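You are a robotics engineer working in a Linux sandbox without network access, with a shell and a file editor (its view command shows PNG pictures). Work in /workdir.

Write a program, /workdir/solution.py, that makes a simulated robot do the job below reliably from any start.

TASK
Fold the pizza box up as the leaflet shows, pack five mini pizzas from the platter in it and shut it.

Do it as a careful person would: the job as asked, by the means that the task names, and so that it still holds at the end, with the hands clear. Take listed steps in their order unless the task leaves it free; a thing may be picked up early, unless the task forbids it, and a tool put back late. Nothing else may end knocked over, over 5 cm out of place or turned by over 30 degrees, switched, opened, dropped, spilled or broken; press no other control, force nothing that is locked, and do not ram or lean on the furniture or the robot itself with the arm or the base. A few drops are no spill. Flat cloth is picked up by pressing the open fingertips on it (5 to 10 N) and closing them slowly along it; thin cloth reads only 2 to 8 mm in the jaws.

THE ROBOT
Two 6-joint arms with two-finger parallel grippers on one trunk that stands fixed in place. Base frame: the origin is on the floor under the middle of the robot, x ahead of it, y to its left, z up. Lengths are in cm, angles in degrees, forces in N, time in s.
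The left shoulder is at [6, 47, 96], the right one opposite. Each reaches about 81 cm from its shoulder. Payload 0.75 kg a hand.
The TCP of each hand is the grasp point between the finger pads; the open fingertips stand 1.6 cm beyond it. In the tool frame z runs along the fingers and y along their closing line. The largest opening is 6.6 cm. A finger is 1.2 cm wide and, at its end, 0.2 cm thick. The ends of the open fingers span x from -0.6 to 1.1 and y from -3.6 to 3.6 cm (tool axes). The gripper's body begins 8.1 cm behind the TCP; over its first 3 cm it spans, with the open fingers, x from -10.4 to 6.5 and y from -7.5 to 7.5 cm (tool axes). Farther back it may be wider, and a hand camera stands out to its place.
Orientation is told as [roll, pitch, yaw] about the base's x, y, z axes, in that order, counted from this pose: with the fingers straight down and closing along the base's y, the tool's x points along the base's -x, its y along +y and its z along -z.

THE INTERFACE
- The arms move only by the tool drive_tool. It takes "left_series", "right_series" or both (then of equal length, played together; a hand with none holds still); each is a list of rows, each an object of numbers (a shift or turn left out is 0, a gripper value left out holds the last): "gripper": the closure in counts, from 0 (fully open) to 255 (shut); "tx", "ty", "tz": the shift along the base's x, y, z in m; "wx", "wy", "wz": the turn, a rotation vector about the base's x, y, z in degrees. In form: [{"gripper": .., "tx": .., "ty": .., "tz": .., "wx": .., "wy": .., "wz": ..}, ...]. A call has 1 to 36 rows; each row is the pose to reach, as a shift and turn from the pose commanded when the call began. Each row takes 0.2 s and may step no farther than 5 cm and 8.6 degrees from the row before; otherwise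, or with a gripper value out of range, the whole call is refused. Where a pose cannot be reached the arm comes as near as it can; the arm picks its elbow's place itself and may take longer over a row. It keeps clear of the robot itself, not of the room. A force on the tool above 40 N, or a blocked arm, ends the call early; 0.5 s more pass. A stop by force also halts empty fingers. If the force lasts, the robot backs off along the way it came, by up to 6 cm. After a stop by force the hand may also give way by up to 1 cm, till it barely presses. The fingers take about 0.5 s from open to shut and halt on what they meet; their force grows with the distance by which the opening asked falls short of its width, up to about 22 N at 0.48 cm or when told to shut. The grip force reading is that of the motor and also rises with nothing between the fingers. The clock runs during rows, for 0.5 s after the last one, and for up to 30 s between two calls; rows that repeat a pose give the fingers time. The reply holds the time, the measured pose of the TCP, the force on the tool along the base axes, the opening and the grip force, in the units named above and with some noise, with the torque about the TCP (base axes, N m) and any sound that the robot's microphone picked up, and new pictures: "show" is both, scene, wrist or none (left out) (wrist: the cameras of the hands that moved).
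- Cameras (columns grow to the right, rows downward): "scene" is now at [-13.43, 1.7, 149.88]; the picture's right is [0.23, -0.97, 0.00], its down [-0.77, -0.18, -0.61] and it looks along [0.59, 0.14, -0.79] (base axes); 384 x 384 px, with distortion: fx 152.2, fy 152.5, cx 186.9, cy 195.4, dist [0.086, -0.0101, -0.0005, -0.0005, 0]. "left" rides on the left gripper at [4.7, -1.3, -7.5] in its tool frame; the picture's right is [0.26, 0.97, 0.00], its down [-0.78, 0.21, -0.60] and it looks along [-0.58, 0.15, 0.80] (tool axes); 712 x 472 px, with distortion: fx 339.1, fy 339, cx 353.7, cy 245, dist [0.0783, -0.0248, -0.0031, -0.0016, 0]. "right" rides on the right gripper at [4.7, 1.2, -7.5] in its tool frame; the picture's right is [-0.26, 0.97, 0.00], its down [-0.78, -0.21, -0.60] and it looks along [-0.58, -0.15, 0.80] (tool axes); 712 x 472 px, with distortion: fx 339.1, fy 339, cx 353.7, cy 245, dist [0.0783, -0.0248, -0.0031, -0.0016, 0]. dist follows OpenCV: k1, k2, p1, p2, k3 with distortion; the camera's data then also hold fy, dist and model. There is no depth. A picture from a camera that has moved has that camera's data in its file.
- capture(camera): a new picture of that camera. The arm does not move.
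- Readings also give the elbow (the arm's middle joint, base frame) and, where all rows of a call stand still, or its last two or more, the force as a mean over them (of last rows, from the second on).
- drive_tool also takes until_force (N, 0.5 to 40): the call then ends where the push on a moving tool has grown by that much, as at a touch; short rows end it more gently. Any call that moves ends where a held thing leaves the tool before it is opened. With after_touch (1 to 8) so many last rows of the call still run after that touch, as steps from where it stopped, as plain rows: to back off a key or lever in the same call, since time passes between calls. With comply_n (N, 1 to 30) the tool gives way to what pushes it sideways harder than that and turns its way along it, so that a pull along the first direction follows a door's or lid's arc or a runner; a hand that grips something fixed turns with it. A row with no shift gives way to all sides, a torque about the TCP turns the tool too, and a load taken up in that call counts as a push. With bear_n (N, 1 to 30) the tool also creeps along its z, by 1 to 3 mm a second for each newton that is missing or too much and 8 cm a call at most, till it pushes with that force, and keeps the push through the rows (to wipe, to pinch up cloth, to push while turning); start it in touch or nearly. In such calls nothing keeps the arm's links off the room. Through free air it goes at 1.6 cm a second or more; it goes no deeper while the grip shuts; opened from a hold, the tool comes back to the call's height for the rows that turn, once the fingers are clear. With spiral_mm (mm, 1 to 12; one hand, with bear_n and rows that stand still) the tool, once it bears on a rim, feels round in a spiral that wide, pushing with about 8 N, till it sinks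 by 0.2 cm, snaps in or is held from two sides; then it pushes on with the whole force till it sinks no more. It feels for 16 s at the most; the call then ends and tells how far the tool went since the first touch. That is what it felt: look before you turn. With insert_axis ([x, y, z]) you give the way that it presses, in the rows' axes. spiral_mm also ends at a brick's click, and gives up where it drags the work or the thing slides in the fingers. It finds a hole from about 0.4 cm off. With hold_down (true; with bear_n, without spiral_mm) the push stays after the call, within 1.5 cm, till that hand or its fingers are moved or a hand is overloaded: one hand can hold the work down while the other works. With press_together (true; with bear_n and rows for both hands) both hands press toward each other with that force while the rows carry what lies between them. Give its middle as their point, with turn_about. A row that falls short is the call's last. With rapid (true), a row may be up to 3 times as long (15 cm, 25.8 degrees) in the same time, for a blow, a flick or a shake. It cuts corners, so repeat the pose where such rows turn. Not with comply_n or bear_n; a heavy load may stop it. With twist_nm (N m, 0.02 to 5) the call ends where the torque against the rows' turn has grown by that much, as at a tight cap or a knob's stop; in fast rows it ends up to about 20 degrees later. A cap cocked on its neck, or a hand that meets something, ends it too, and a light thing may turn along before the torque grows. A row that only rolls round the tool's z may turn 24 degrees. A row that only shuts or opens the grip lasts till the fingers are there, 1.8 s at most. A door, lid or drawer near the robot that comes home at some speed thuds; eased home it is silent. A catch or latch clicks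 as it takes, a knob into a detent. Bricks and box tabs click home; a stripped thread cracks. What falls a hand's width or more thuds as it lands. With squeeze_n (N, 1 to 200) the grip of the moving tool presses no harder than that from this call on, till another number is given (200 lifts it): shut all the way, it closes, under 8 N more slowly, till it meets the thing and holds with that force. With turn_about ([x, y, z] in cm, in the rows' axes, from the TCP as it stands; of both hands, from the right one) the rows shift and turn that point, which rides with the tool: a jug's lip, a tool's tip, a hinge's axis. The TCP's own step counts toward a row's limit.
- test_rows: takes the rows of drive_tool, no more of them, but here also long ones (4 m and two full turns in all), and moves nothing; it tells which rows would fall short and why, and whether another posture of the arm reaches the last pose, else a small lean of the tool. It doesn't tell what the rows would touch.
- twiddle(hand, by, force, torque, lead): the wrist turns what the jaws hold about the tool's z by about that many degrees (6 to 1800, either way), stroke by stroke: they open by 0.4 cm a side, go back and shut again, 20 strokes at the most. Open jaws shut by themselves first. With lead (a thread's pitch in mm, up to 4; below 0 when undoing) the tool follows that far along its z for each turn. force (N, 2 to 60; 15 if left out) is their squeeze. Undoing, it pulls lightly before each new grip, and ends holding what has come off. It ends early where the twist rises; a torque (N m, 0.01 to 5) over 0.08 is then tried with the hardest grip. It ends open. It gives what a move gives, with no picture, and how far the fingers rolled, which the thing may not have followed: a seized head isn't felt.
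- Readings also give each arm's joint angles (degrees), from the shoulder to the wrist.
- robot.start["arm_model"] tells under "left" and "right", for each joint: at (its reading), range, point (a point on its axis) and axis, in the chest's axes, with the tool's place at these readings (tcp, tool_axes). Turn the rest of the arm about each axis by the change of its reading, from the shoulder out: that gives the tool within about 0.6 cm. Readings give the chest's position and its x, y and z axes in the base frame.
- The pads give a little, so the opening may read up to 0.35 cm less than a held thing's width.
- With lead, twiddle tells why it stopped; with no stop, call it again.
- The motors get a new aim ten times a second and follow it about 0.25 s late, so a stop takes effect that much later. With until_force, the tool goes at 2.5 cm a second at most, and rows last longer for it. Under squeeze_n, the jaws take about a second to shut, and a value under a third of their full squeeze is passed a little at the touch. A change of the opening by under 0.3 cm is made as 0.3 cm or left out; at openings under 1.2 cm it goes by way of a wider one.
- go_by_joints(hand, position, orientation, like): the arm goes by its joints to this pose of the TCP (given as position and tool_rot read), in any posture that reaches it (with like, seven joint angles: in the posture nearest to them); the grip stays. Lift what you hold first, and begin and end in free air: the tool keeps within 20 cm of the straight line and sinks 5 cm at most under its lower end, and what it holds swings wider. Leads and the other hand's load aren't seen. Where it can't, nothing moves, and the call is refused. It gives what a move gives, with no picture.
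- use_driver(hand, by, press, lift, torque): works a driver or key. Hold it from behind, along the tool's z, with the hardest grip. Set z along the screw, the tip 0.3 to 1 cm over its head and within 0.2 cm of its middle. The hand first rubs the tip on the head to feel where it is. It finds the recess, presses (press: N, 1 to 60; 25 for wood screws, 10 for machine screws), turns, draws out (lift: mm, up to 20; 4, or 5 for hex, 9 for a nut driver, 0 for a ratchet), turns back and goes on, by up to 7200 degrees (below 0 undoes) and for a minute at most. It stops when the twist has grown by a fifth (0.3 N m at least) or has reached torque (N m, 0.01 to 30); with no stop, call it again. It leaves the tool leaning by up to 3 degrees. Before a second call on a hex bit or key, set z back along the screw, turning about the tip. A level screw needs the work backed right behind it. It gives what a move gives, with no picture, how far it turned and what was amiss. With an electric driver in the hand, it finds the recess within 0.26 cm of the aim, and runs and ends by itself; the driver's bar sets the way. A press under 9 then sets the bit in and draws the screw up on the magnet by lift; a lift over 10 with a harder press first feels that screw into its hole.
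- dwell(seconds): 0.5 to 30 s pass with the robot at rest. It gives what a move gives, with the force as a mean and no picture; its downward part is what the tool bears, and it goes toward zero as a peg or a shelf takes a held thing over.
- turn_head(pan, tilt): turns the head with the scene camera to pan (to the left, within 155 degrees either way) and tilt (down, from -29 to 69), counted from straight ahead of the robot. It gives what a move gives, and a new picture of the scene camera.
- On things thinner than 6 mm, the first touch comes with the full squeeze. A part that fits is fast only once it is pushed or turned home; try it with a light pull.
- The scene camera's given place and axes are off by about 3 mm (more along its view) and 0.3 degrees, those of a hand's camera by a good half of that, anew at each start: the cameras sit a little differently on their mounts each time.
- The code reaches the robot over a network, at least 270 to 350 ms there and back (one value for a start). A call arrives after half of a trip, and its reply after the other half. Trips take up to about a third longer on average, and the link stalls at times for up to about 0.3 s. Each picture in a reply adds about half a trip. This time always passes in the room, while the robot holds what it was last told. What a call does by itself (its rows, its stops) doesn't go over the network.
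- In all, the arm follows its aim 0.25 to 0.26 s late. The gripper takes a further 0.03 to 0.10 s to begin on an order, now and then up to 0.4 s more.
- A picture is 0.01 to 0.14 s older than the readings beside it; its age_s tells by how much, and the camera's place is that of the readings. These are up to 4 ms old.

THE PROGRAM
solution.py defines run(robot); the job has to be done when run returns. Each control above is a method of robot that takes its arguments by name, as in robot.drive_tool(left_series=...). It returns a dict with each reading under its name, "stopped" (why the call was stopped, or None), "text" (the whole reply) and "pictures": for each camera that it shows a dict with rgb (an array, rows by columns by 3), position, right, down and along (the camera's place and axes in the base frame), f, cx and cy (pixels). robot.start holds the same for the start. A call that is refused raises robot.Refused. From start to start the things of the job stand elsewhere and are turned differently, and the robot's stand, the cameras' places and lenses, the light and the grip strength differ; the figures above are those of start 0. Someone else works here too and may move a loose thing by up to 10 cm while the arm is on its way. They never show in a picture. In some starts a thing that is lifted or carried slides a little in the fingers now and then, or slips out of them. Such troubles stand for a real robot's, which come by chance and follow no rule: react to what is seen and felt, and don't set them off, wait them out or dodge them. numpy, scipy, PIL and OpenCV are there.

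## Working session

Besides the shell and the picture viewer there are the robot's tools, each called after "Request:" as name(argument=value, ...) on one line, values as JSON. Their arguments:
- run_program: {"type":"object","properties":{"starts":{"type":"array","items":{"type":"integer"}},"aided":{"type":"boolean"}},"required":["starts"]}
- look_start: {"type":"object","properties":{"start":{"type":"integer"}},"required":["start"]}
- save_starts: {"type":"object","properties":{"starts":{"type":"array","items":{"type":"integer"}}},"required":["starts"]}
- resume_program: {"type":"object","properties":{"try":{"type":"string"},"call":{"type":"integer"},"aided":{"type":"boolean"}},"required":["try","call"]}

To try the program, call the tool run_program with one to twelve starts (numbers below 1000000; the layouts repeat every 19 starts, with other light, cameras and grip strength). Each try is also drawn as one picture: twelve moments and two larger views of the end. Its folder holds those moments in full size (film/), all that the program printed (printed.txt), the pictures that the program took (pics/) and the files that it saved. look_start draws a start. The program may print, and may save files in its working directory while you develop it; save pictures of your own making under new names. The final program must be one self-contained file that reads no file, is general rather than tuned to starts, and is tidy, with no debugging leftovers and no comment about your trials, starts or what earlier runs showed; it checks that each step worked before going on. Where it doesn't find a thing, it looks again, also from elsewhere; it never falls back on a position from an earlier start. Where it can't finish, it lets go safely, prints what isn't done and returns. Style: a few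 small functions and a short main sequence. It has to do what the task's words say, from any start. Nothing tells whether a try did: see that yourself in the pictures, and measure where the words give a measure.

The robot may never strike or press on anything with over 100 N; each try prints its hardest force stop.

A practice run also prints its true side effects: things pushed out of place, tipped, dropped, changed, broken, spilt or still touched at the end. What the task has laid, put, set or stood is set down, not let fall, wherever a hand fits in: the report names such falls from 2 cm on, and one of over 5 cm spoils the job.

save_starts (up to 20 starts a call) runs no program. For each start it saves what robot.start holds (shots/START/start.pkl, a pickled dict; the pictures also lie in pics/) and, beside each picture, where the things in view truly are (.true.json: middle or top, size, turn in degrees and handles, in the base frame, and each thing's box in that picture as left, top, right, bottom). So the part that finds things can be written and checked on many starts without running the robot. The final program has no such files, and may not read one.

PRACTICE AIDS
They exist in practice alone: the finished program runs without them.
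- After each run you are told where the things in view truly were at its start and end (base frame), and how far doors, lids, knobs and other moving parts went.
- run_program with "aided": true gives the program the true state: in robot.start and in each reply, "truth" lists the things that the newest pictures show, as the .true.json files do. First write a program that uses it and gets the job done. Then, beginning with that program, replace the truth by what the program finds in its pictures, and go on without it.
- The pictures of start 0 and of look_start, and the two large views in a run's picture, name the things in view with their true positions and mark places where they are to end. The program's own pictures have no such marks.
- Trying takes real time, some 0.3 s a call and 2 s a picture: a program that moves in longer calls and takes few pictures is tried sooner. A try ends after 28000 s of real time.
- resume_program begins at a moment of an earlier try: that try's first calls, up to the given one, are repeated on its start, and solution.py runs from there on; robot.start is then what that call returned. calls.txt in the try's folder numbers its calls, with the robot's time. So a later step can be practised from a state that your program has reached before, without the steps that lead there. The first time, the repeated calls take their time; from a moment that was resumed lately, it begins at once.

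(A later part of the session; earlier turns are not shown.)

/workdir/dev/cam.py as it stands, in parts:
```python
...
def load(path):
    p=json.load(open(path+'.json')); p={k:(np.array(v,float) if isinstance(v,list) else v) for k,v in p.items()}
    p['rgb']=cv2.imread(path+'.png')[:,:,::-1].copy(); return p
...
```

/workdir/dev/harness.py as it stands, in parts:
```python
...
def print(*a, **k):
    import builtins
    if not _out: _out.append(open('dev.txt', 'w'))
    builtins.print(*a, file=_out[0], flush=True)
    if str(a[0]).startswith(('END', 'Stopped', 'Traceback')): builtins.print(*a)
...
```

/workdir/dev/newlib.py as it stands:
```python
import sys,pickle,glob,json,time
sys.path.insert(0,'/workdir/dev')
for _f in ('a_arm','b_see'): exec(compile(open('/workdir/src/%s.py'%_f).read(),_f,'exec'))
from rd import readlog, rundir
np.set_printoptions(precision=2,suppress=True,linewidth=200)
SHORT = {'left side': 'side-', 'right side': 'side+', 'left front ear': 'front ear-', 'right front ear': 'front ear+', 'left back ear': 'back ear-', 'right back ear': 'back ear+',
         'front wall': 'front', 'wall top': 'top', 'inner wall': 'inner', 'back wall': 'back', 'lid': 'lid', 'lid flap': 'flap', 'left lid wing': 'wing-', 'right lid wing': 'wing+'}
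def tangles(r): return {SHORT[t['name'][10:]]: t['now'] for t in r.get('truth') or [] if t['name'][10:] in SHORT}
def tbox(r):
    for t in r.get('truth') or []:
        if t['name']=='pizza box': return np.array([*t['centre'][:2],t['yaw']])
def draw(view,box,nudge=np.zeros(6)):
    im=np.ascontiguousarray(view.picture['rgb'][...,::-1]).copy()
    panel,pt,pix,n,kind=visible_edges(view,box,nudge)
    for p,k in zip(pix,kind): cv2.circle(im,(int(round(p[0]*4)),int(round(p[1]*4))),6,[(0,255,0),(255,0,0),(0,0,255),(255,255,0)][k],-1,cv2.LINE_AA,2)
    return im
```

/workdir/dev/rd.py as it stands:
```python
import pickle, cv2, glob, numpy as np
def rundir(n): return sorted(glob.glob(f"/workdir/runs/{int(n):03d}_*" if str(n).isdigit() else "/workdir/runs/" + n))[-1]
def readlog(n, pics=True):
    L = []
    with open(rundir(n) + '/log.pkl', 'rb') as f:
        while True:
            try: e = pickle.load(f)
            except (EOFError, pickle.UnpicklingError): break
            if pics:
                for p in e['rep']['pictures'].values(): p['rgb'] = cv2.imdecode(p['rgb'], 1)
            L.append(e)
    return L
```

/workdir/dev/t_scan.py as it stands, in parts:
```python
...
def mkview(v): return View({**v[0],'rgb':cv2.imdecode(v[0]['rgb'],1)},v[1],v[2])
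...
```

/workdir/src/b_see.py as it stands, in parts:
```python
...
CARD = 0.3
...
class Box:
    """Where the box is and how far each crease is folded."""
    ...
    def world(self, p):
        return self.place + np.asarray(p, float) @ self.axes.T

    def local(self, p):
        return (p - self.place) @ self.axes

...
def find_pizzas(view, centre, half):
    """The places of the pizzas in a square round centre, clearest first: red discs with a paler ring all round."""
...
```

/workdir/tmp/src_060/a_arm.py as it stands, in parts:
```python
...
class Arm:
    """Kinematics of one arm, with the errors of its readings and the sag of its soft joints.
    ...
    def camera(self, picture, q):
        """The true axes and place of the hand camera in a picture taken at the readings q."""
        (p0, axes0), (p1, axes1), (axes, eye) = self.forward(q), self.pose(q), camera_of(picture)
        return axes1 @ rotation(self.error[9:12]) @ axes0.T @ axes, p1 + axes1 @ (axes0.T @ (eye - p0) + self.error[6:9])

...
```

```bash
cd /workdir/dev; cat > mk_pz.py <<'E'
"""mk_pz.py RUN..: gather pack-step wrist pictures with camera pose, box estimate and true pizzas into tmp/pz.pkl"""
from newlib import *
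out=[]
for pat in sys.argv[1:]:
  for d in sorted(glob.glob('/workdir/runs/%s*'%pat)):
    run=d.split('/')[-1]; S=None; piz={}; tb=None; k=0
    try: L=readlog(run,False)
    except Exception: continue
    sts=sorted(int(s[-7:-4]) for s in glob.glob(d+'/st_*.pkl'))
    for e in L:
        for t in e['rep'].get('truth') or []:
            if 'pizza' in t['name'] and 'box' not in t['name']: piz[t['name']]=np.array(t.get('centre',t.get('top')))
        tb=tbox(e['rep']) if tbox(e['rep']) is not None else tb
        if 'look' in e['note']: S=e['note']['look']; args=e['note']['args']; fresh=True
        if S and S['step'] in('pack',) and 'right' in e['rep']['pictures']:
            pic=e['rep']['pictures']['right']; arm=Arm('right',e['rep']); arm.error=S['arms'][1]['error']
            nx=[s for s in sts if s>=e['n']]
            box=pickle.load(open(d+'/st_%03d.pkl'%nx[0],'rb'))['boxes'][0] if nx else S['boxes'][0]
            kind='count' if args[0]=='right' and tuple(args[1][0])==(0,0,0) and nx and nx[0]==e['n'] else 'other'
            out.append(dict(run=run,n=e['n'],kind=kind,view=(pic,*arm.camera(pic,arm.q)),box=box,piz=dict(piz),tb=tb))
            k+=kind=='count'
            if k>=9: break
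    print(run,k,end='; ')
pickle.dump(out,open('/workdir/tmp/pz.pkl','wb'))
E
python3 mk_pz.py 059 061 062; cat > t_pz.py <<'E'
from t_scan import *
P=pickle.load(open('/workdir/tmp/pz.pkl','rb')); ims=[]
for o in P:
    if o['kind']!='count': continue
    view=mkview(o['view']); box=Box(*o['box']); tb=Box([*o['tb'][:2],74],o['tb'][2])
    found=[box.local(p) for p in find_pizzas(view, box.world([0,0,CARD+1.55]),14)]; found=[p for p in found if np.abs(p[:2]).max()<8.5]
    true=[tb.local(p) for p in o['piz'].values()]; true=[p for p in true if np.abs(p[:2]).max()<9]
    if len(found)!=len(true) or len(true)==5 and '-v' in sys.argv: print(o['run'],o['n'],len(found),len(true),*[p[:2].round(1) for p in found],'|',*[p.round(1) for p in true])
    if '%s:%d'%(o['run'],o['n']) in sys.argv: ims.append(cv2.resize(view.picture['rgb'][...,::-1],None,fx=.7,fy=.7,interpolation=cv2.INTER_AREA))
if ims:
    while len(ims)%2: ims.append(ims[0]*0)
    cv2.imwrite('/workdir/tmp/o.png',np.vstack([np.hstack(ims[i:i+2]) for i in range(0,len(ims),2)]))
E
python3 t_pz.py 062_start34:439 062_start34:456 062_start24:405 062_start24:459
```

```text
059_start13 0; 059_start14 6; 059_start16 0; 059_start2 6; 059_start3 0; 059_start4 7; 059_start5 0; 059_start8 6; 061_start12 0; 061_start16 0; 061_start2 0; 061_start22 0; 061_start24 0; 061_start25 0; 061_start28 0; 061_start32 0; 061_start34 0; 061_start37 0; 062_start12 0; 062_start16 6; 062_start2 6; 062_start22 6; 062_start24 9; 062_start25 6; 062_start28 6; 062_start32 6; 062_start34 9; 062_start37 6; 059_start14 318 1 0 [3.3 5. ] |
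059_start14 329 2 0 [3.3 5. ] [-4.2  5. ] |
059_start14 340 3 0 [-0.5  0.3] [3.3 5. ] [-4.2  5. ] |
059_start14 351 4 0 [-0.5  0.3] [ 3.5 -4.3] [3.5 5. ] [-4.2  5. ] |
059_start14 362 5 1 [-0.5  0.3] [ 3.5 -4.3] [3.5 5. ] [-4.2  5. ] [-3.8 -4. ] | [-4.  -4.3  1.1]
059_start2 354 1 0 [3.6 4.6] |
059_start2 365 2 0 [3.6 4.6] [-3.9  4.7] |
059_start2 378 3 0 [3.6 4.6] [0. 0.] [-3.9  4.6] |
059_start2 389 4 0 [ 4.1 -4.6] [3.6 4.6] [0. 0.] [-3.9  4.6] |
059_start2 400 5 1 [ 4.1 -4.6] [3.6 4.6] [0. 0.] [-3.9  4.6] [-3.1 -4.3] | [-4.  -4.8  1.1]
059_start4 414 1 0 [3.7 5. ] |
059_start4 425 2 0 [-3.8  4.8] [3.7 4.7] |
059_start4 436 3 0 [0. 0.] [3.7 4.7] [-3.8  4.8] |
059_start4 447 4 0 [ 3.8 -4.8] [0. 0.] [3.7 4.7] [-3.8  4.8] |
059_start4 458 4 1 [ 3.8 -4.8] [0. 0.] [3.7 4.7] [-3.8  4.8] | [-4.1 -4.7  1.1]
059_start4 475 5 1 [ 3.8 -4.8] [0. 0.] [3.7 4.7] [-4.   4.8] [-3.5 -4.5] | [-4.1 -4.7  1.1]
059_start8 315 1 0 [3.9 4.9] |
059_start8 326 2 0 [-3.9  4.6] [3.9 4.9] |
059_start8 337 3 0 [3.9 4.9] [-3.9  4.7] [-0.2 -0. ] |
059_start8 348 4 0 [ 3.6 -4.4] [3.9 4.9] [-3.9  4.6] [-0.2 -0. ] |
059_start8 359 5 1 [ 3.6 -4.4] [-3.9  4.6] [3.9 4.9] [-0.2 -0. ] [-3.6 -4.3] | [-4.  -4.6  1.1]
062_start16 422 1 0 [3.6 5.1] |
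062_start16 433 2 0 [3.6 5.1] [-4.1  4.9] |
062_start16 444 3 0 [3.6 5.4] [-0.3  0.5] [-4.1  4.9] |
062_start16 455 4 0 [3.6 5.4] [ 3.6 -4.4] [-0.3  0.5] [-4.1  4.9] |
062_start16 466 5 1 [3.6 5.4] [ 3.6 -4.4] [-0.3  0.5] [-4.1  4.9] [-3.4 -3.8] | [-4.1 -4.2  1.1]
062_start2 410 1 0 [4.  4.8] |
062_start2 421 2 0 [4.  4.8] [-3.8  4.4] |
062_start2 432 3 0 [4.  4.8] [0.  0.5] [-3.8  4.4] |
062_start2 443 4 0 [4.  4.8] [ 4.  -4.7] [-3.8  4.4] [0.  0.5] |
062_start2 454 5 1 [4.  4.8] [ 4. -5.] [0.  0.5] [-3.8  4.4] [-2.7 -4.6] | [-3.9 -5.   1.1]
062_start22 383 1 0 [3.6 4.9] |
062_start22 394 2 0 [3.8 4.9] [-4.2  4.9] |
062_start22 405 3 0 [3.8 4.9] [-0.3  0.2] [-4.2  4.9] |
062_start22 418 4 0 [3.8 4.9] [ 3.6 -4.4] [-0.3  0.2] [-4.2  4.9] |
062_start22 429 5 1 [3.8 4.9] [ 3.6 -4.4] [-0.3  0.2] [-4.2  4.9] [-3.4 -3.9] | [-4.  -4.4  1.1]
062_start24 405 1 0 [3.6 5.1] |
062_start24 415 1 0 [3.6 5.1] |
062_start24 426 2 0 [3.6 5.1] [-3.9  5.1] |
062_start24 437 3 0 [-0.3  0.2] [3.6 5.1] [-3.9  5.1] |
062_start24 448 4 0 [-0.3  0.2] [3.6 5.1] [ 3.9 -4.4] [-3.9  4.9] |
062_start24 459 4 1 [-0.3  0.2] [3.6 5.1] [ 3.9 -4.4] [-3.9  5.1] | [-4.  -4.3  1.1]
062_start24 476 4 1 [-0.3  0.2] [3.6 5.1] [ 3.9 -4.4] [-3.9  5.1] | [-4.  -4.3  1.1]
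062_start24 493 4 1 [-0.3  0.2] [ 3.9 -4.4] [3.6 5.1] [-3.9  4.9] | [-4.  -4.3  1.1]
062_start25 393 1 0 [3.6 5.4] |
062_start25 404 2 0 [3.5 5.4] [-3.9  4.6] |
062_start25 415 3 0 [3.5 5.4] [-0.3  0.5] [-3.9  4.6] |
062_start25 426 4 0 [ 3.4 -4.4] [3.5 5.4] [-0.3  0.5] [-4.2  4.8] |
062_start25 437 5 1 [ 3.4 -4.4] [3.5 5.4] [-0.3  0.5] [-4.2  4.8] [-3.4 -3.6] | [-4.2 -4.1  1.1]
062_start28 367 1 0 [3.5 5.2] |
062_start28 381 2 0 [3.5 5.2] [-4.   4.8] |
062_start28 392 3 0 [3.5 5.4] [-0.3  0.2] [-4.   4.8] |
062_start28 403 4 0 [ 3.9 -4.3] [3.5 5.1] [-0.3  0.2] [-4.   4.8] |
062_start28 414 5 1 [ 3.9 -4.3] [3.5 5.2] [-0.3  0.2] [-4.   4.8] [-3.3 -3.9] | [-3.8 -4.1  1.1]
062_start32 383 1 0 [3.7 4.7] |
062_start32 394 2 0 [3.7 4.7] [-4.1  4.7] |
062_start32 405 3 0 [3.7 4.7] [-0.3  0.2] [-4.1  4.7] |
062_start32 416 4 0 [3.7 4.7] [-0.3  0.2] [ 3.5 -4.3] [-4.1  4.7] |
062_start32 427 5 1 [3.7 4.8] [-0.3  0.2] [ 3.8 -4.5] [-4.1  4.7] [-3.5 -4.2] | [-4.1 -4.7  1.1]
062_start34 395 1 0 [4.2 4.8] |
062_start34 406 2 0 [3.9 4.8] [-4.3  4.7] |
062_start34 417 3 0 [3.9 4.8] [0. 0.] [-4.3  4.7] |
062_start34 428 4 0 [3.9 4.8] [ 4.1 -4.4] [0. 0.] [-4.1  4.7] |
062_start34 439 4 1 [3.9 4.8] [ 4.1 -4.4] [0. 0.] [-4.3  4.7] | [-3.8 -4.5  1.1]
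062_start34 456 4 1 [3.9 4.8] [ 3.8 -4.7] [ 0.  -0.2] [-4.3  4.7] | [-3.8 -4.5  1.1]
062_start34 473 4 1 [3.9 4.8] [ 3.8 -4.7] [ 0.  -0.2] [-4.3  4.7] | [-3.8 -4.5  1.1]
062_start34 490 4 1 [4.2 4.8] [ 3.8 -4.7] [ 0.  -0.2] [-4.3  4.7] | [-3.8 -4.5  1.1]
062_start37 399 1 0 [3.7 4.9] |
062_start37 410 2 0 [-4.1  4.9] [3.7 4.9] |
062_start37 423 3 0 [-4.1  4.9] [-0.5  0.3] [3.7 4.9] |
062_start37 434 4 0 [ 3.6 -4.6] [3.7 4.9] [-4.1  4.9] [-0.5  0.3] |
062_start37 445 5 1 [ 3.6 -4.6] [3.7 4.9] [-4.1  4.9] [-0.2  0.3] [-3.4 -4.1] | [-4.1 -4.4  1.1]
```

View /workdir/tmp/o.png

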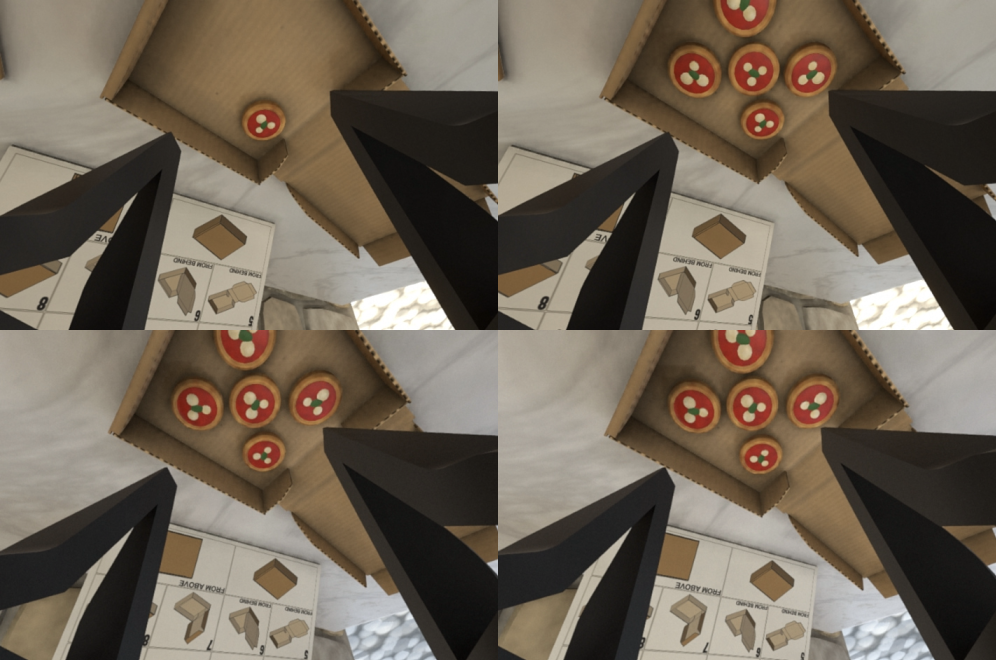

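```bash
cd /workdir/dev; cat t_calls.py; python3 - <<'E'
from newlib import *
L=readlog('062_start24',False)
for e in L[394:460]:
    r=e['rep']; T=[t for t in r.get('truth') or [] if t['name']=='mini pizza']
    print(e['n'],e['name'][:5] if 'name' in e else '',np.array(r['right_position']),r['right_grip_width'],r['right_finger_force'],np.array(r['right_ft_force']).round(), r.get('stopped') or '', *[np.array(t['centre']).round(1) for t in T] if e['n'] in (405,408,409,410,411,412,415,419,420,421,422,426,459) else '') if e['n']<428 or e['n']==459 else 0
E
tail -12 ../runs/062_start24/printed.txt | cut -c1-300
```

```text
from newlib import *
L=readlog(sys.argv[1],False); a,b=int(sys.argv[2]),int(sys.argv[3]); keys=sys.argv[4].split(',') if len(sys.argv)>4 else []
import os
base=int(os.environ.get('BASE',0))
sts=sorted(glob.glob(rundir(sys.argv[1])+'/st_*.pkl'))
for e in L[a-base:b-base+1]:
    n=e['n']+base; r=e['rep']
    if 'left_position' not in r: print(n,e['name']); continue
    S=pickle.load(open(([s for s in sts if int(s[-7:-4])<n] or sts)[-1],'rb')); box=Box(*S['boxes'][0]); out=''
    for i,h in enumerate(('left','right')):
        if h+'_series' in e['kw']:
            arm=Arm(h,r); arm.error=S['arms'][i]['error']; p,R=arm.pose(arm.q); w=r[h+'_grip_width']
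            tips=[box.local(p+R@np.array([0.3,s*w/2,TIP])) for s in (-1,1)]
            out+='%s %d rows tips %s %s F%s w%.2f/%.0f '%(h[0],len(e['kw'][h+'_series']),tips[0],tips[1],np.round(np.array(r[h+'_ft_force'])@box.axes),w,r[h+'_finger_force'])
    t=tangles(r); tb=tbox(r)
    print(n,e['name'][:5],out,' '.join('%s %.0f'%(k,t[k]) for k in keys if k in t),'' if tb is None else tb,r['stopped'] or '')
394 drive [37.87 -5.58 93.03] 6.55 0.1 [-5. -7. -1.] 
395 turn_ [37.88 -5.56 93.04] 6.55 0.0 [-5. -6. -1.] 
396 drive [ 46.12 -27.58  82.24] 6.55 0.1 [2. 0. 3.] 
397 drive [ 46.07 -27.58  82.17] 6.55 0.1 [1. 1. 3.] 
398 drive [ 46.09 -26.23  82.17] 6.55 0.1 [-5. -1.  1.] 
399 drive [ 46.06 -26.08  77.11] 6.55 0.1 [1. 0. 2.] 
400 drive [ 45.79 -26.06  76.89] 4.75 2.2 [-3. -0.  4.] 
401 drive [45.24  3.53 81.99] 4.75 2.3 [ -9. -11.   0.] 
402 drive [45.08  3.38 75.85] 4.73 2.2 [ -8. -10.   4.] 
403 drive [45.24  3.6  84.25] 5.96 0.1 [ 1.  2. -3.] 
404 drive [38.06 -5.29 93.29] 6.55 0.1 [ 6.  8. -1.] 
405 drive [37.99 -5.35 93.27] 6.55 0.0 [ 5.  7. -0.]  [45.2  3.9 75.1] [ 43.7 -35.2  76. ] [ 38.  -27.8  76. ] [ 54.7 -24.6  76. ] [ 52.1 -33.6  76. ]
406 turn_ [37.98 -5.37 93.29] 6.55 0.0 [ 6.  6. -1.] 
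407 drive [ 38.28 -28.89  82.3 ] 6.55 0.0 [ 6.  3. -3.] 
408 drive [ 38.2  -28.93  82.23] 6.55 0.0 [ 5.  4. -3.]  [45.2  3.9 75.1] [ 43.7 -35.2  76. ] [ 38.  -27.8  76. ] [ 54.7 -24.6  76. ] [ 52.1 -33.6  76. ]
409 drive [ 37.93 -27.57  82.28] 6.55 0.0 [-4. -2.  1.]  [45.2  3.9 75.1] [ 43.7 -35.2  76. ] [ 38.  -27.8  76. ] [ 54.7 -24.6  76. ] [ 52.1 -33.6  76. ]
410 drive [ 38.09 -27.48  77.69] 6.52 0.0 [-6. -2. 17.]  [45.2  3.9 75.1] [ 40.6 -29.4  75.7] [ 43.7 -35.2  76. ] [ 54.7 -24.6  76. ] [ 52.1 -33.6  76. ]
411 drive [ 38.75 -27.83  77.71] 2.16 3.7 [ 2. -1. 12.]  [45.2  3.9 75.1] [ 39.7 -28.5  75.7] [ 43.7 -35.2  76. ] [ 54.7 -24.6  76. ] [ 52.1 -33.6  76. ]
412 drive [ 38.73 -27.8   77.71] 2.16 3.7 [ 3. -1. 13.]  [45.2  3.9 75.1] [ 39.7 -28.5  75.7] [ 43.7 -35.2  76. ] [ 54.7 -24.6  76. ] [ 52.1 -33.6  76. ]
413 drive [ 37.87 -27.68  88.83] 3.46 0.0 [ 1.  0. -4.] 
414 drive [37.74 -5.27 93.05] 6.55 0.1 [-6. -7. -2.] 
415 drive [37.81 -5.19 93.09] 6.55 0.1 [-5. -7. -2.]  [45.2  3.9 75.1] [ 39.6 -28.7  75.8] [ 43.7 -35.2  76. ] [ 54.7 -24.6  76. ] [ 52.1 -33.6  76. ]
416 turn_ [37.83 -5.17 93.1 ] 6.55 0.1 [-5. -7. -1.] 
417 drive [ 55.29 -25.64  82.25] 6.55 0.1 [1. 1. 2.] 
418 drive [ 55.28 -25.64  82.2 ] 6.55 0.1 [ 1. -0.  2.] 
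419 drive [ 54.52 -24.18  82.13] 6.55 0.1 [ 8.  3. -3.]  [45.2  3.9 75.1] [ 39.6 -28.7  75.8] [ 43.7 -35.2  76. ] [ 54.7 -24.6  76. ] [ 52.1 -33.6  76. ]
420 drive [ 54.6  -24.27  77.1 ] 6.55 0.0 [ 1. -1.  2.]  [45.2  3.9 75.1] [ 39.6 -28.7  75.8] [ 43.7 -35.2  76. ] [ 54.7 -24.6  76. ] [ 52.1 -33.6  76. ]
421 drive [ 54.55 -24.36  77.  ] 4.7 2.1 [-4. -2.  2.]  [45.2  3.9 75.1] [ 39.6 -28.7  75.8] [ 43.7 -35.2  76. ] [ 54.5 -24.4  76. ] [ 52.1 -33.6  76. ]
422 drive [37.62  3.76 82.18] 4.7 2.7 [ -6. -10.   0.]  [45.2  3.9 75.1] [ 39.6 -28.7  75.8] [37.5  3.9 81.3] [ 43.7 -35.2  76. ] [ 52.1 -33.6  76. ]
423 drive [37.7   3.87 76.16] 4.7 2.1 [-1. -1.  2.] 
424 drive [37.6   3.97 84.28] 5.99 0.0 [ 0.  1. -5.] 
425 drive [37.96 -5.48 93.23] 6.59 0.1 [7. 9. 0.] 
426 drive [37.92 -5.54 93.15] 6.59 0.0 [6. 8. 0.]  [45.2  3.9 75.1] [ 39.6 -28.7  75.8] [37.6  4.  75.1] [ 43.7 -35.2  76. ] [ 52.1 -33.6  76. ]
427 turn_ [37.91 -5.55 93.17] 6.59 0.1 [ 6.  7. -0.] 
459 drive [38.07 -5.45 93.38] 6.59 0.0 [ 1. -1. -4.]  [45.2  3.9 75.1] [41.1 -0.8 74.9] [37.6  4.  75.1] [44.9 -5.6 75.1] [37.  -5.3 75.1]
Stopped: could not pack all the pizzas. Not done: pack, shut.
END [41.2 -1.2 -3. ] flap 72 wing- 90 lid -2 wing+ 96 back 18 be+ 92 top 89 side- 89
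```

```bash
cd /workdir; cat src/a_arm.py
```

```text
"""Fold a pizza box from its flat blank, pack five mini pizzas in it and shut it.

Lengths are in cm, forces in N, angles in degrees; joint vectors are in radians.
The box's own axes are u (across), v (from the front wall to the lid) and z (up).
"""
import cv2
import numpy as np
from scipy.optimize import least_squares
from scipy.spatial.transform import Rotation

UP = np.array([0.0, 0.0, 1.0])
NO_PUSH = np.zeros(3)


class Trouble(Exception):
    """A step did not go as planned."""


class OutOfReach(Trouble):
    """An arm cannot follow a movement."""


# ---------------------------------------------------------------- rotations

def rz(a):
    c, s = np.cos(a), np.sin(a)
    return np.array([[c, -s, 0], [s, c, 0], [0, 0, 1.0]])


def ry(a):
    c, s = np.cos(a), np.sin(a)
    return np.array([[c, 0, s], [0, 1.0, 0], [-s, 0, c]])


def rotvec(turn):
    return Rotation.from_matrix(turn).as_rotvec()


def rotation(vector):
    return Rotation.from_rotvec(vector).as_matrix()


def cos_sin(degrees):
    return np.cos(np.radians(degrees)), np.sin(np.radians(degrees))


def heading(v):
    return np.degrees(np.arctan2(v[1], v[0]))


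def wrapped(degrees):
    return (degrees + 180) % 360 - 180


def steps(first, last, size):
    """Values after first, up to last, no more than size apart."""
    return np.linspace(first, last, int(abs(last - first) / size) + 2)[1:]


# ---------------------------------------------------------------- the arms

DOWN = np.diag([-1.0, 1.0, -1.0])
OPEN = 6.6
TIP = 1.6
UPPER_ARM, FOREARM, HAND, ELBOW_BEND = 30.594, 30.0, 19.97, np.radians(11.31)
LIMITS = np.radians([[-175, 175], [-104, 70], [26, 178], [-175, 175], [-105, 126], [-175, 175]])
GIVE = np.radians([0.75, 0.15, 0.15, 0.8, 0.4, 0.0]) / 100
FINGER_BALLS = (0.15, 1.1, 0.5), (0.4, 0, 0.8), (0.7, -1.6, 1.15), (0.9, -3.6, 1.7), (0.7, -6.0, 2.3)
BODY_BALLS = ([(0, y, -9.5, 2.4) for y in (-5.8, -3, 0, 3, 5.8)] + [(0, 0, z, 3.3) for z in (-12.5, -16, -20)]
              + [(-8.0, 0, -11.3, 3.0), (-4.5, 0, -12.3, 1.6), (5.2, 1.2, -8.3, 1.5), (3, 1.0, -9.5, 1.3)])
ERROR_SIZE = np.r_[np.radians([1, 1, 1, 2.5, 2.5, 2.5]), [0.2] * 3, np.radians([0.2, 0.2, 0.2, 0.1, 0.5])]


def pointing(azimuth, tilt, roll=0.0):
    """Tool axes with the fingers leaning by tilt from straight down toward azimuth."""
    return rz(np.radians(azimuth)) @ ry(-np.radians(tilt)) @ rz(np.radians(roll)) @ DOWN


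class Arm:
    """Kinematics of one arm, with the errors of its readings and the sag of its soft joints.

    error holds six joint offsets, the shift and turn of the hand camera, and two bends under weight.
    """

    def __init__(self, name, reply):
        self.name, self.sign = name, 1.0 if name == 'right' else -1.0
        self.shoulder = np.array([6.0, -47.0 * self.sign, 96.0])
        self.error, self.softness, self.lags = np.zeros(14), np.ones((2, 6)), []
        self.gap = OPEN
        self.read(reply)
        self.halt()

    def read(self, reply):
        rough = np.radians(np.delete(reply[self.name + '_joint angles'], 2))
        axes = Rotation.from_euler('xyz', reply[self.name + '_tool_rot'], degrees=True).as_matrix() @ DOWN
        fine = self.inverse(np.array(reply[self.name + '_position']), axes, rough)
        self.q = rough if fine is None or np.abs(fine - rough).max() > 0.02 else fine
        self.width = reply[self.name + '_grip_width']

    def halt(self):
        """Take the present place as the goal; the commanded pose is then known only roughly."""
        self.goal, self.way, self.push, self.adrift = self.q.copy(), np.zeros(6), NO_PUSH, True
        self.command = self.forward(self.q + self.lead(self.q))

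    def chain(self, q):
        """TCP, tool axes, and the axis and place of each joint."""
        s = self.sign
        waist = rz(s * q[0])
        elbow = self.shoulder + waist @ ry(q[1] + ELBOW_BEND)[:, 2] * UPPER_ARM
        fore = waist @ ry(q[1] + q[2])
        wrist = elbow + fore[:, 2] * FOREARM
        rolled = fore @ rz(s * q[3])
        axes = rolled @ ry(q[4]) @ rz(s * q[5])
        hinges = np.array([s * UP, waist[:, 1], waist[:, 1], s * fore[:, 2], rolled[:, 1], s * axes[:, 2]])
        return wrist + axes[:, 2] * HAND, axes, hinges, np.array([self.shoulder] * 2 + [elbow] + [wrist] * 3)

    def forward(self, q):
        return self.chain(q)[:2]

    def inverse(self, p, axes, near):
        w = p - axes[:, 2] * HAND - self.shoulder
        span = np.linalg.norm(w)
        if span > UPPER_ARM + FOREARM - 0.05:
            return None
        waist = np.arctan2(w[1], w[0])
        elbow = np.arccos(np.clip((span ** 2 - UPPER_ARM ** 2 - FOREARM ** 2) / (2 * UPPER_ARM * FOREARM), -1, 1))
        upper = np.arctan2(np.hypot(w[0], w[1]), w[2]) - np.arctan2(FOREARM * np.sin(elbow), UPPER_ARM + FOREARM * np.cos(elbow))
        m = (rz(waist) @ ry(upper + elbow)).T @ axes
        rolls, pitch = np.arctan2([m[1, 2], m[2, 1]], [m[0, 2], -m[2, 0]]), np.arccos(np.clip(m[2, 2], -1, 1))
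        postures = []
        for flip in (0, 1):
            a, b = self.sign * ((rolls + flip * np.pi + np.pi) % (2 * np.pi) - np.pi)
            postures.append(np.array([self.sign * waist, upper - ELBOW_BEND, elbow + ELBOW_BEND, a, pitch * (1 - 2 * flip), b]))
        return postures[0] if near is None else min(postures, key=lambda q: np.abs(q - near).sum())

    def balls(self, q, gap):
        """Balls (x, y, z, radius) that roughly fill the hand and the forearm."""
        p, axes, _, places = self.chain(q)
        hand = np.array([(0.3, side * (gap / 2 + y), z, r) for side in (-1, 1) for y, z, r in FINGER_BALLS] + BODY_BALLS) * [1, self.sign, 1, 1]
        return np.vstack([np.c_[p + hand[:, :3] @ axes.T, hand[:, 3]], np.c_[np.linspace(places[3], places[2], 8), np.full(8, 3.0)]])

    def clearance(self, plan, other):
        """How near the rows of a plan bring this arm to the other one."""
        mine, others = np.vstack([self.balls(q, gap) for q, gap, _ in plan])[:, None], other.balls(other.goal, other.gap)
        return (np.linalg.norm(mine[..., :3] - others[:, :3], axis=-1) - mine[..., 3] - others[:, 3]).min()

    def weight(self, q):
        """Torque of the arm's own weight at each joint, in N m."""
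        _, axes, hinges, places = self.chain(q)
        torque = np.zeros(6)
        for mass, centre, joints in ((0.8, (places[1] + places[2]) / 2, 2), (0.9, places[2] * 0.45 + places[3] * 0.55, 3),
                                     (0.75, places[3] + axes[:, 2] * 8, 6)):
            arm = centre - places
            torque[:joints] += mass * 0.0981 * (hinges[:, 1] * arm[:, 0] - hinges[:, 0] * arm[:, 1])[:joints]
        return torque

    def offset(self, q):
        """True joint angles less their readings."""
        torque = self.weight(q)
        return self.error[:6] + [0, 0, self.error[12] * (torque[2] - 3.3), 0, self.error[13] * torque[4], 0]

    def pose(self, q):
        """The true TCP and tool axes at the readings q."""
        return self.forward(q + self.offset(q))

    def solve(self, p, axes, near=None):
        """The readings at which the tool truly has this pose."""
        q = self.inverse(p, axes, near)
        if q is None or np.any(q < LIMITS[:, 0]) or np.any(q > LIMITS[:, 1]):
            raise OutOfReach('the %s hand cannot reach %s' % (self.name, np.round(p)))
        return q - self.offset(q)

    def camera(self, picture, q):
        """The true axes and place of the hand camera in a picture taken at the readings q."""
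        (p0, axes0), (p1, axes1), (axes, eye) = self.forward(q), self.pose(q), camera_of(picture)
        return axes1 @ rotation(self.error[9:12]) @ axes0.T @ axes, p1 + axes1 @ (axes0.T @ (eye - p0) + self.error[6:9])

    def sag_and_friction(self, q):
        torque = self.weight(q)
        return np.radians([-0.148 * torque * [0, 1, 1, 0, 0, 0],
                           self.way * (np.abs(torque) * [0, 0.112, 0.125, 0, 0, 0] + [0.1, 0, 0, 0.2, 0.19, 0.2])])

    def lead(self, q):
        """How far the command has to run ahead for the joints to come to rest at q."""
        return (self.sag_and_friction(q) * self.softness).sum(0)

    def strain(self, q, push):
        """The further lead that makes the fingertips push with this force."""
        p, axes, hinges, places = self.chain(q)
        return GIVE * (np.cross(hinges, p + axes[:, 2] * TIP - places) @ push)

    def learn_softness(self):
        """Refit the sag and friction of shoulder and elbow from a free move that has just ended."""
        self.lags.append((self.sag_and_friction(self.goal), self.inverse(*self.command, self.goal) - self.q))
        for j in (1, 2):
            model = np.array([parts[:, j] for parts, _ in self.lags]) / np.radians(0.2)
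            found = np.array([lag[j] for _, lag in self.lags]) / np.radians(0.2)
            self.softness[:, j] = np.linalg.solve(model.T @ model + 25 * np.eye(2), model.T @ found + 25)

    def aim(self, q, gap, push):
        """Make q the goal; gives the pose and gap to command for it."""
        strain = self.strain(q, push)
        moved = q + strain - self.goal - self.strain(self.goal, self.push)
        self.way = np.clip(self.way + moved / np.radians(0.12), -1, 1)
        if push[2] < -9:
            self.way[1:3] = np.sign(strain[1:3])
        self.goal, self.push, self.gap = q, push, gap
        return (*self.forward(q + self.lead(q) + strain), self.gap)

    def line(self, row, poses, step=1.0, turn=5.0):
        """A plan of rows (joints, gap, push) from a row along straight lines through poses (TCP, axes, gap, push)."""
        q, _, push0 = row
        (p0, axes0), plan = self.pose(q), []
        for p, axes, gap, push in poses:
            spin = rotvec(axes @ axes0.T)
            count = max(np.linalg.norm(p - p0) / step, np.linalg.norm(push - push0) / 8, np.degrees(np.linalg.norm(spin)) / turn)
            for s in np.linspace(0, 1, int(count - 0.02) + 2)[1:]:
                before, q = q, self.solve(p0 + (p - p0) * s, rotation(spin * s) @ axes0, q)
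                if np.abs(q - before).max() > 0.5:
                    raise OutOfReach('the %s wrist would flip near %s' % (self.name, np.round(p)))
                plan.append((q, gap, push0 + (push - push0) * s))
            p0, axes0, push0 = p, axes, push
        return plan

    def swing(self, q1, gap):
        """A plan of rows that turns all joints evenly to q1, in a low arch."""
        q0 = self.goal
        poses = [self.forward(q0 + (q1 - q0) * s) for s in np.linspace(0, 1, 11)]
        count = 10 * max(max(np.linalg.norm(a[0] - b[0]) / 2.8, np.degrees(np.linalg.norm(rotvec(a[1] @ b[1].T))) / 6)
                         for a, b in zip(poses, poses[1:]))
        arch = np.array([0, -min(0.006 * count, 0.06), 0, 0, 0, 0])
        return [(q0 + (q1 - q0) * s + arch * np.sin(np.pi * s), gap, NO_PUSH) for s in np.linspace(0, 1, int(count) + 2)[1:]]


class Rig:
    """Sends plans to the robot and keeps track of what each arm was told."""

    def __init__(self, robot):
        self.robot, self.heard = robot, ''
        self.arms = self.left, self.right = Arm('left', robot.start), Arm('right', robot.start)

    def call(self, control, **arguments):
        try:
            reply = control(**arguments)
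        except self.robot.Refused as refusal:
            for arm in self.arms:
                arm.halt()
            raise Trouble(refusal) from None
        for arm in self.arms:
            arm.read(reply)
        self.heard += ''.join(line for line in reply['text'].split('\n') if line.startswith('heard'))
        return reply

    def restate(self, arm, like):
        """Command the arm's pose anew, in full, after the robot has changed it."""
        p, axes = arm.command
        self.call(self.robot.go_by_joints, hand=arm.name, position=p.tolist(), like=np.insert(np.degrees(like), 2, 0).tolist(),
                  orientation=Rotation.from_matrix(axes @ DOWN).as_euler('xyz', degrees=True).tolist())
        arm.adrift = False

    def fly(self, arm, q, gap):
        """Go through free air to the joints q."""
        self.play(arm, arm.swing(q, gap))
        if arm.adrift or np.abs(arm.q - q).max() > 0.35:
            self.restate(arm, q)

    def play(self, arm, plan, **options):
        """Play a plan of one arm; gives the last reply. Card that springs from the fingers is no reason to give up."""
        rows = self.spaced(arm.command, [arm.aim(*row) for row in plan])
        for _ in range(len(rows) // 36 + 8):
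            reply = self.call(self.robot.drive_tool, **{arm.name + '_series': [self.row(arm, *row) for row in rows[:36]]}, **options)
            stop = reply['stopped']
            if stop and 'left the tool' not in stop:
                for each in self.arms:
                    each.halt()
                raise Trouble(stop)
            done = min(int(stop.split('row ')[1].split()[0]) if stop else 36, len(rows))
            arm.command, rows = rows[done - 1][:2], rows[done:]
            arm.adrift |= 'out of reach' in reply['text']
            for each in self.arms if stop else ():
                self.restate(each, each.q)
            if not rows:
                return reply
        raise Trouble('the move kept being stopped')

    @staticmethod
    def spaced(was, rows):
        """The poses to command, with more put in where one row would step too far."""
        spaced = []
        for p, axes, gap in rows:
            shift, spin = p - was[0], rotvec(axes @ was[1].T)
            count = int(max(np.linalg.norm(shift) / 4.8, np.linalg.norm(spin) / 0.145))
            spaced += [(was[0] + shift * s, rotation(spin * s) @ was[1], gap) for s in np.linspace(0, 1, count + 2)[1:]]
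            was = p, axes
        return spaced

    @staticmethod
    def row(arm, p, axes, gap):
        values = np.clip(255 * (1 - gap / OPEN), 0, 255), *(p - arm.command[0]) / 100, *np.degrees(rotvec(axes @ arm.command[1].T))
        return dict(zip(('gripper', 'tx', 'ty', 'tz', 'wx', 'wy', 'wz'), map(float, values)))
```

```bash
cd /workdir; sed -n '/== raise_lid/,$p' runs/062_start12/dev.txt | cut -c1-210; grep -h "force on the tool" runs/06[12]_*/dev.txt | grep Trying | cut -c1-130 | sort | uniq -c
```

```text
== raise_lid at #227
#236 704s look_at_flap (41.2 -1.9 -1) err 0.18 0.43 0.4 [151 0.66] | wing+ 17/15
#245 735s look_at_flap (41.0 -1.8 -0) err 0.22 0.42 0.8 [150 0.65] | wing+ 34/36
#254 770s look_at_flap (40.9 -1.9 0) err 0.18 0.34 1.1 [140 0.64] | wing+ 83/83
#263 802s look_at_flap (41.5 -1.6 -3) err 0.17 0.33 1.3 [173 0.75] | wing+ 98/97
FLAP TOP 105
#272 829s look_at_flap (41.3 -1.7 -3) err 0.04 0.43 1.1 [209 0.76] | flap 14/14
#281 854s look_at_flap (41.4 -1.8 -3) err 0.13 0.38 0.9 [207 0.85] | flap 31/33
#290 880s look_at_flap (41.5 -2.2 -3) err 0.09 0.25 0.6 [199 0.74] | flap 48/51
#299 905s look_at_flap (41.6 -2.2 -3) err 0.17 0.30 0.9 [250 0.77] | wing- 10/14
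#308 928s look_at_flap (41.9 -2.5 -4) err 0.28 0.23 1.2 [233 0.71] | wing- 29/32
#314 944s slide (39.9 0.3 -5) err 0.07 0.52 0.3 [78 0.80] | front 84/89 top 82/87
  #319 stopped in row 24 (left hand): the force on the tool passed its limit at 40 N (the readings are from after the stop); the commanded pose is now the measured one
Trying again to fold the wing-: stopped in row 24 (left hand): the force on the tool passed its limit at 40 N (the readings are from after the stop); the commanded pose is now the measured one
#326 944s search (41.5 -0.5 -8) err 1.00 0.30 1.3  | front 84/89 top 82/87 wing- 29/37
#330 985s recover (40.6 -0.3 -8) err 0.09 0.54 0.8 [154 0.86] | top 82/87 wing- 77/37
#342 1019s look_at_flap (40.8 -0.5 -8) err 0.28 0.30 1.0 [223 0.29][318 0.32] | front 84/89 top 81/87 inner 87/92 wing- 73/37
#355 1054s look_at_flap (40.8 -0.5 -8) err 0.28 0.20 1.0 [230 0.28][332 0.28][441 0.29] | front 84/89 top 81/87 inner 87/92 wing- 73/37
Trying again to fold the wing-: the box is not where it was
#359 1054s search (41.5 -0.5 -8) err 1.00 0.20 1.0  | front 84/89 top 81/87 inner 87/92 wing- 73/37
#363 1072s recover (40.6 -0.2 -8) err 0.12 0.54 0.7 [161 0.84] | top 82/87 wing- 93/37
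#376 1112s lift (40.7 -0.2 -8) err 0.16 0.45 0.5 [178 0.81] | front 84/89 top 82/87 inner 87/92 back -1/0 wing- 93/37
#386 1141s lift (40.7 -0.3 -8) err 0.18 0.43 0.6 [179 0.73] | front 84/89 top 81/87 inner 87/92 back -1/0 wing- 93/36
#396 1170s lift (40.7 -0.3 -8) err 0.20 0.44 0.7 [176 0.85] | front 85/89 top 80/87 inner 86/92 back -1/0 wing- 93/36
#406 1199s lift (40.7 -0.3 -8) err 0.17 0.43 0.7 [179 0.86] | front 84/89 top 80/87 inner 86/92 back -1/0 wing- 93/36
Stopped: could not raise the lid. Not done: raise lid, pack, shut.
END [40.5 -0.7 -9. ] top 87 inner 92 front 89 side- 89 side+ 89 be- 93 be+ 93 back 0 wing- 36
      1 Trying again to fold the wing-: stopped in row 24 (left hand): the force on the tool passed its limit at 40 N (the readings are fr
      1 Trying again to lift the edge of the flap: stopped in row 2 (left hand): the force on the tool passed its limit at 47 N (the readi
      1 Trying again to lift the edge of the inner: stopped in row 16 (right hand): the force on the tool passed its limit at 40 N (the re
      1 Trying again to lift the edge of the inner: stopped in row 18 (right hand): the force on the tool passed its limit at 40 N (the re
      1 Trying again to lift the edge of the side-: stopped in row 7 (left hand): the force on the tool passed its limit at 44 N (the read
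      1 Trying again to lift the edge of the side-: stopped in row 8 (left hand): the force on the tool passed its limit at 43 N (the read
      1 Trying again to lift the edge of the wing-: stopped in row 2 (left hand): the force on the tool passed its limit at 46 N (the read
      1 Trying again to lift the edge of the wing-: stopped in row 5 (left hand): the force on the tool passed its limit at 43 N (the read
```

```bash
cd /workdir/dev; grep -H "^  #.*force on the tool" ../runs/06[12]_*/dev.txt | sed 's/.*runs.//; s/.dev.txt: *#/ /' | awk '{print $1,$2}' | while read r n; do echo "== $r $n"; python3 t_calls.py $r $((n-2)) $n "" | cut -c1-150; done
```

```text
== 061_start16 358
356 drive l 9 rows tips [ 0.02 32.75  0.2 ] [-0.02 38.3   0.2 ] F[-3.  8. 22.] w5.55/9   [40.4  0.7  4. ] 
357 drive l 18 rows tips [ 0.07 32.77  0.32] [ 0.01 37.56  2.43] F[-2. 12. 25.] w5.24/12   [40.4  0.7  4. ] 
358 drive l 12 rows tips [ 0.09 32.75  0.31] [ 0.07 38.67  3.01] F[-1.  0.  8.] w6.50/0   [40.4  0.7  4. ] stopped in row 2 (left hand): the force on 
== 061_start22 56
54 drive r 12 rows tips [ -0.11 -20.32   0.03] [ -0.13 -14.29   0.28] F[-8. -8. 13.] w6.03/0   [41.9  7.2  0. ] 
55 drive r 9 rows tips [ -0.12 -19.95   0.27] [ -0.13 -14.25   0.27] F[-3. -9. 22.] w5.70/9   [41.9  7.2  0. ] 
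56 drive r 18 rows tips [ -0.28 -19.16   1.96] [ -0.32 -14.79   0.34] F[5. 7. 2.] w4.66/0   [42.1  8.2 -1. ] stopped in row 16 (right hand): the force
== 061_start24 69
67 drive l 7 rows tips [-14.85   5.24   7.1 ] [-8.24  5.24  7.41] F[-3.  6. -0.] w6.61/0   [41.6  5.9  0. ] 
68 drive l 12 rows tips [-14.85   5.07   0.19] [-8.7   4.95  0.46] F[-8.  9. 16.] w6.16/2   [41.6  5.9  0. ] 
69 drive l 9 rows tips [-14.69   5.06   0.23] [-8.89  4.93  0.49] F[0. 2. 1.] w5.81/0   [41.5  5.9  0. ] stopped in row 7 (left hand): the force on th
== 061_start24 82
80 drive l 15 rows tips [-14.88   5.2    6.9 ] [-8.28  5.19  7.22] F[-3.  5.  1.] w6.61/0   [41.5  5.9  0. ] 
81 drive l 12 rows tips [-14.98   5.12   0.2 ] [-8.82  5.02  0.45] F[-9. 12. 20.] w6.16/2   [41.5  5.9  0. ] 
82 drive l 9 rows tips [-14.82   5.09   0.24] [-8.86  4.99  0.51] F[-0. -0.  4.] w5.96/0   [41.5  5.9  0. ] stopped in row 8 (left hand): the force on
== 062_start12 319
317 drive l 12 rows tips [-12.95  25.53   0.07] [-7.02 25.5   0.28] F[-7.  3.  8.] w5.93/0   [39.8 -0.2 -5. ] 
318 drive l 6 rows tips [-12.25  25.6    0.02] [-7.03 25.53  0.25] F[-5. -1. 22.] w5.23/2   [39.8 -0.2 -5. ] 
319 drive l 30 rows tips [-10.36  25.58   3.  ] [-7.18 25.5   0.55] F[-2.  1.  0.] w4.02/0   [40.4 -0.7 -9. ] stopped in row 24 (left hand): the force
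== 062_start2 66
64 drive r 12 rows tips [  0.08 -20.44   0.08] [  0.1  -14.43   0.35] F[ -9. -10.  12.] w6.01/0   [40.6  6.3  2. ] 
65 drive r 9 rows tips [  0.12 -19.93   0.31] [  0.17 -14.42   0.31] F[ -4. -10.  22.] w5.51/11   [40.6  6.3  2. ] 
66 drive r 18 rows tips [  0.11 -18.75   2.48] [  0.12 -15.08   0.61] F[ 5.  6. -0.] w4.12/0   [40.5  7.1  2. ] stopped in row 18 (right hand): the fo
== 062_start24 316
314 drive l 9 rows tips [-13.09  25.88   0.24] [-7.46 25.82  0.23] F[-14.   3.  30.] w5.63/8   [43.  -0.8 -1. ] 
315 drive l 18 rows tips [-11.89  26.07   1.97] [-8.06 26.04  0.32] F[-10.   0.  21.] w4.18/0   [43.3 -0.9 -2. ] 
316 drive l 12 rows tips [-13.1   25.9    2.87] [-7.79 25.91  0.47] F[0. 1. 1.] w5.83/0   [43.6 -0.9 -2. ] stopped in row 2 (left hand): the force on 
== 062_start34 306
304 drive l 13 rows tips [-13.62  26.14   6.87] [-7.03 26.15  7.17] F[-4.  3.  0.] w6.60/0   [41.5 -0.5 -1. ] 
305 drive l 12 rows tips [-13.41  26.05   0.07] [-7.2  26.05  0.33] F[-9.  6. 14.] w6.22/2   [41.5 -0.5 -1. ] 
306 drive l 9 rows tips [-13.62  26.03   0.03] [-7.14 26.05  0.31] F[-3.  1.  7.] w6.49/0   [41.5 -0.5 -1. ] stopped in row 5 (left hand): the force o
```

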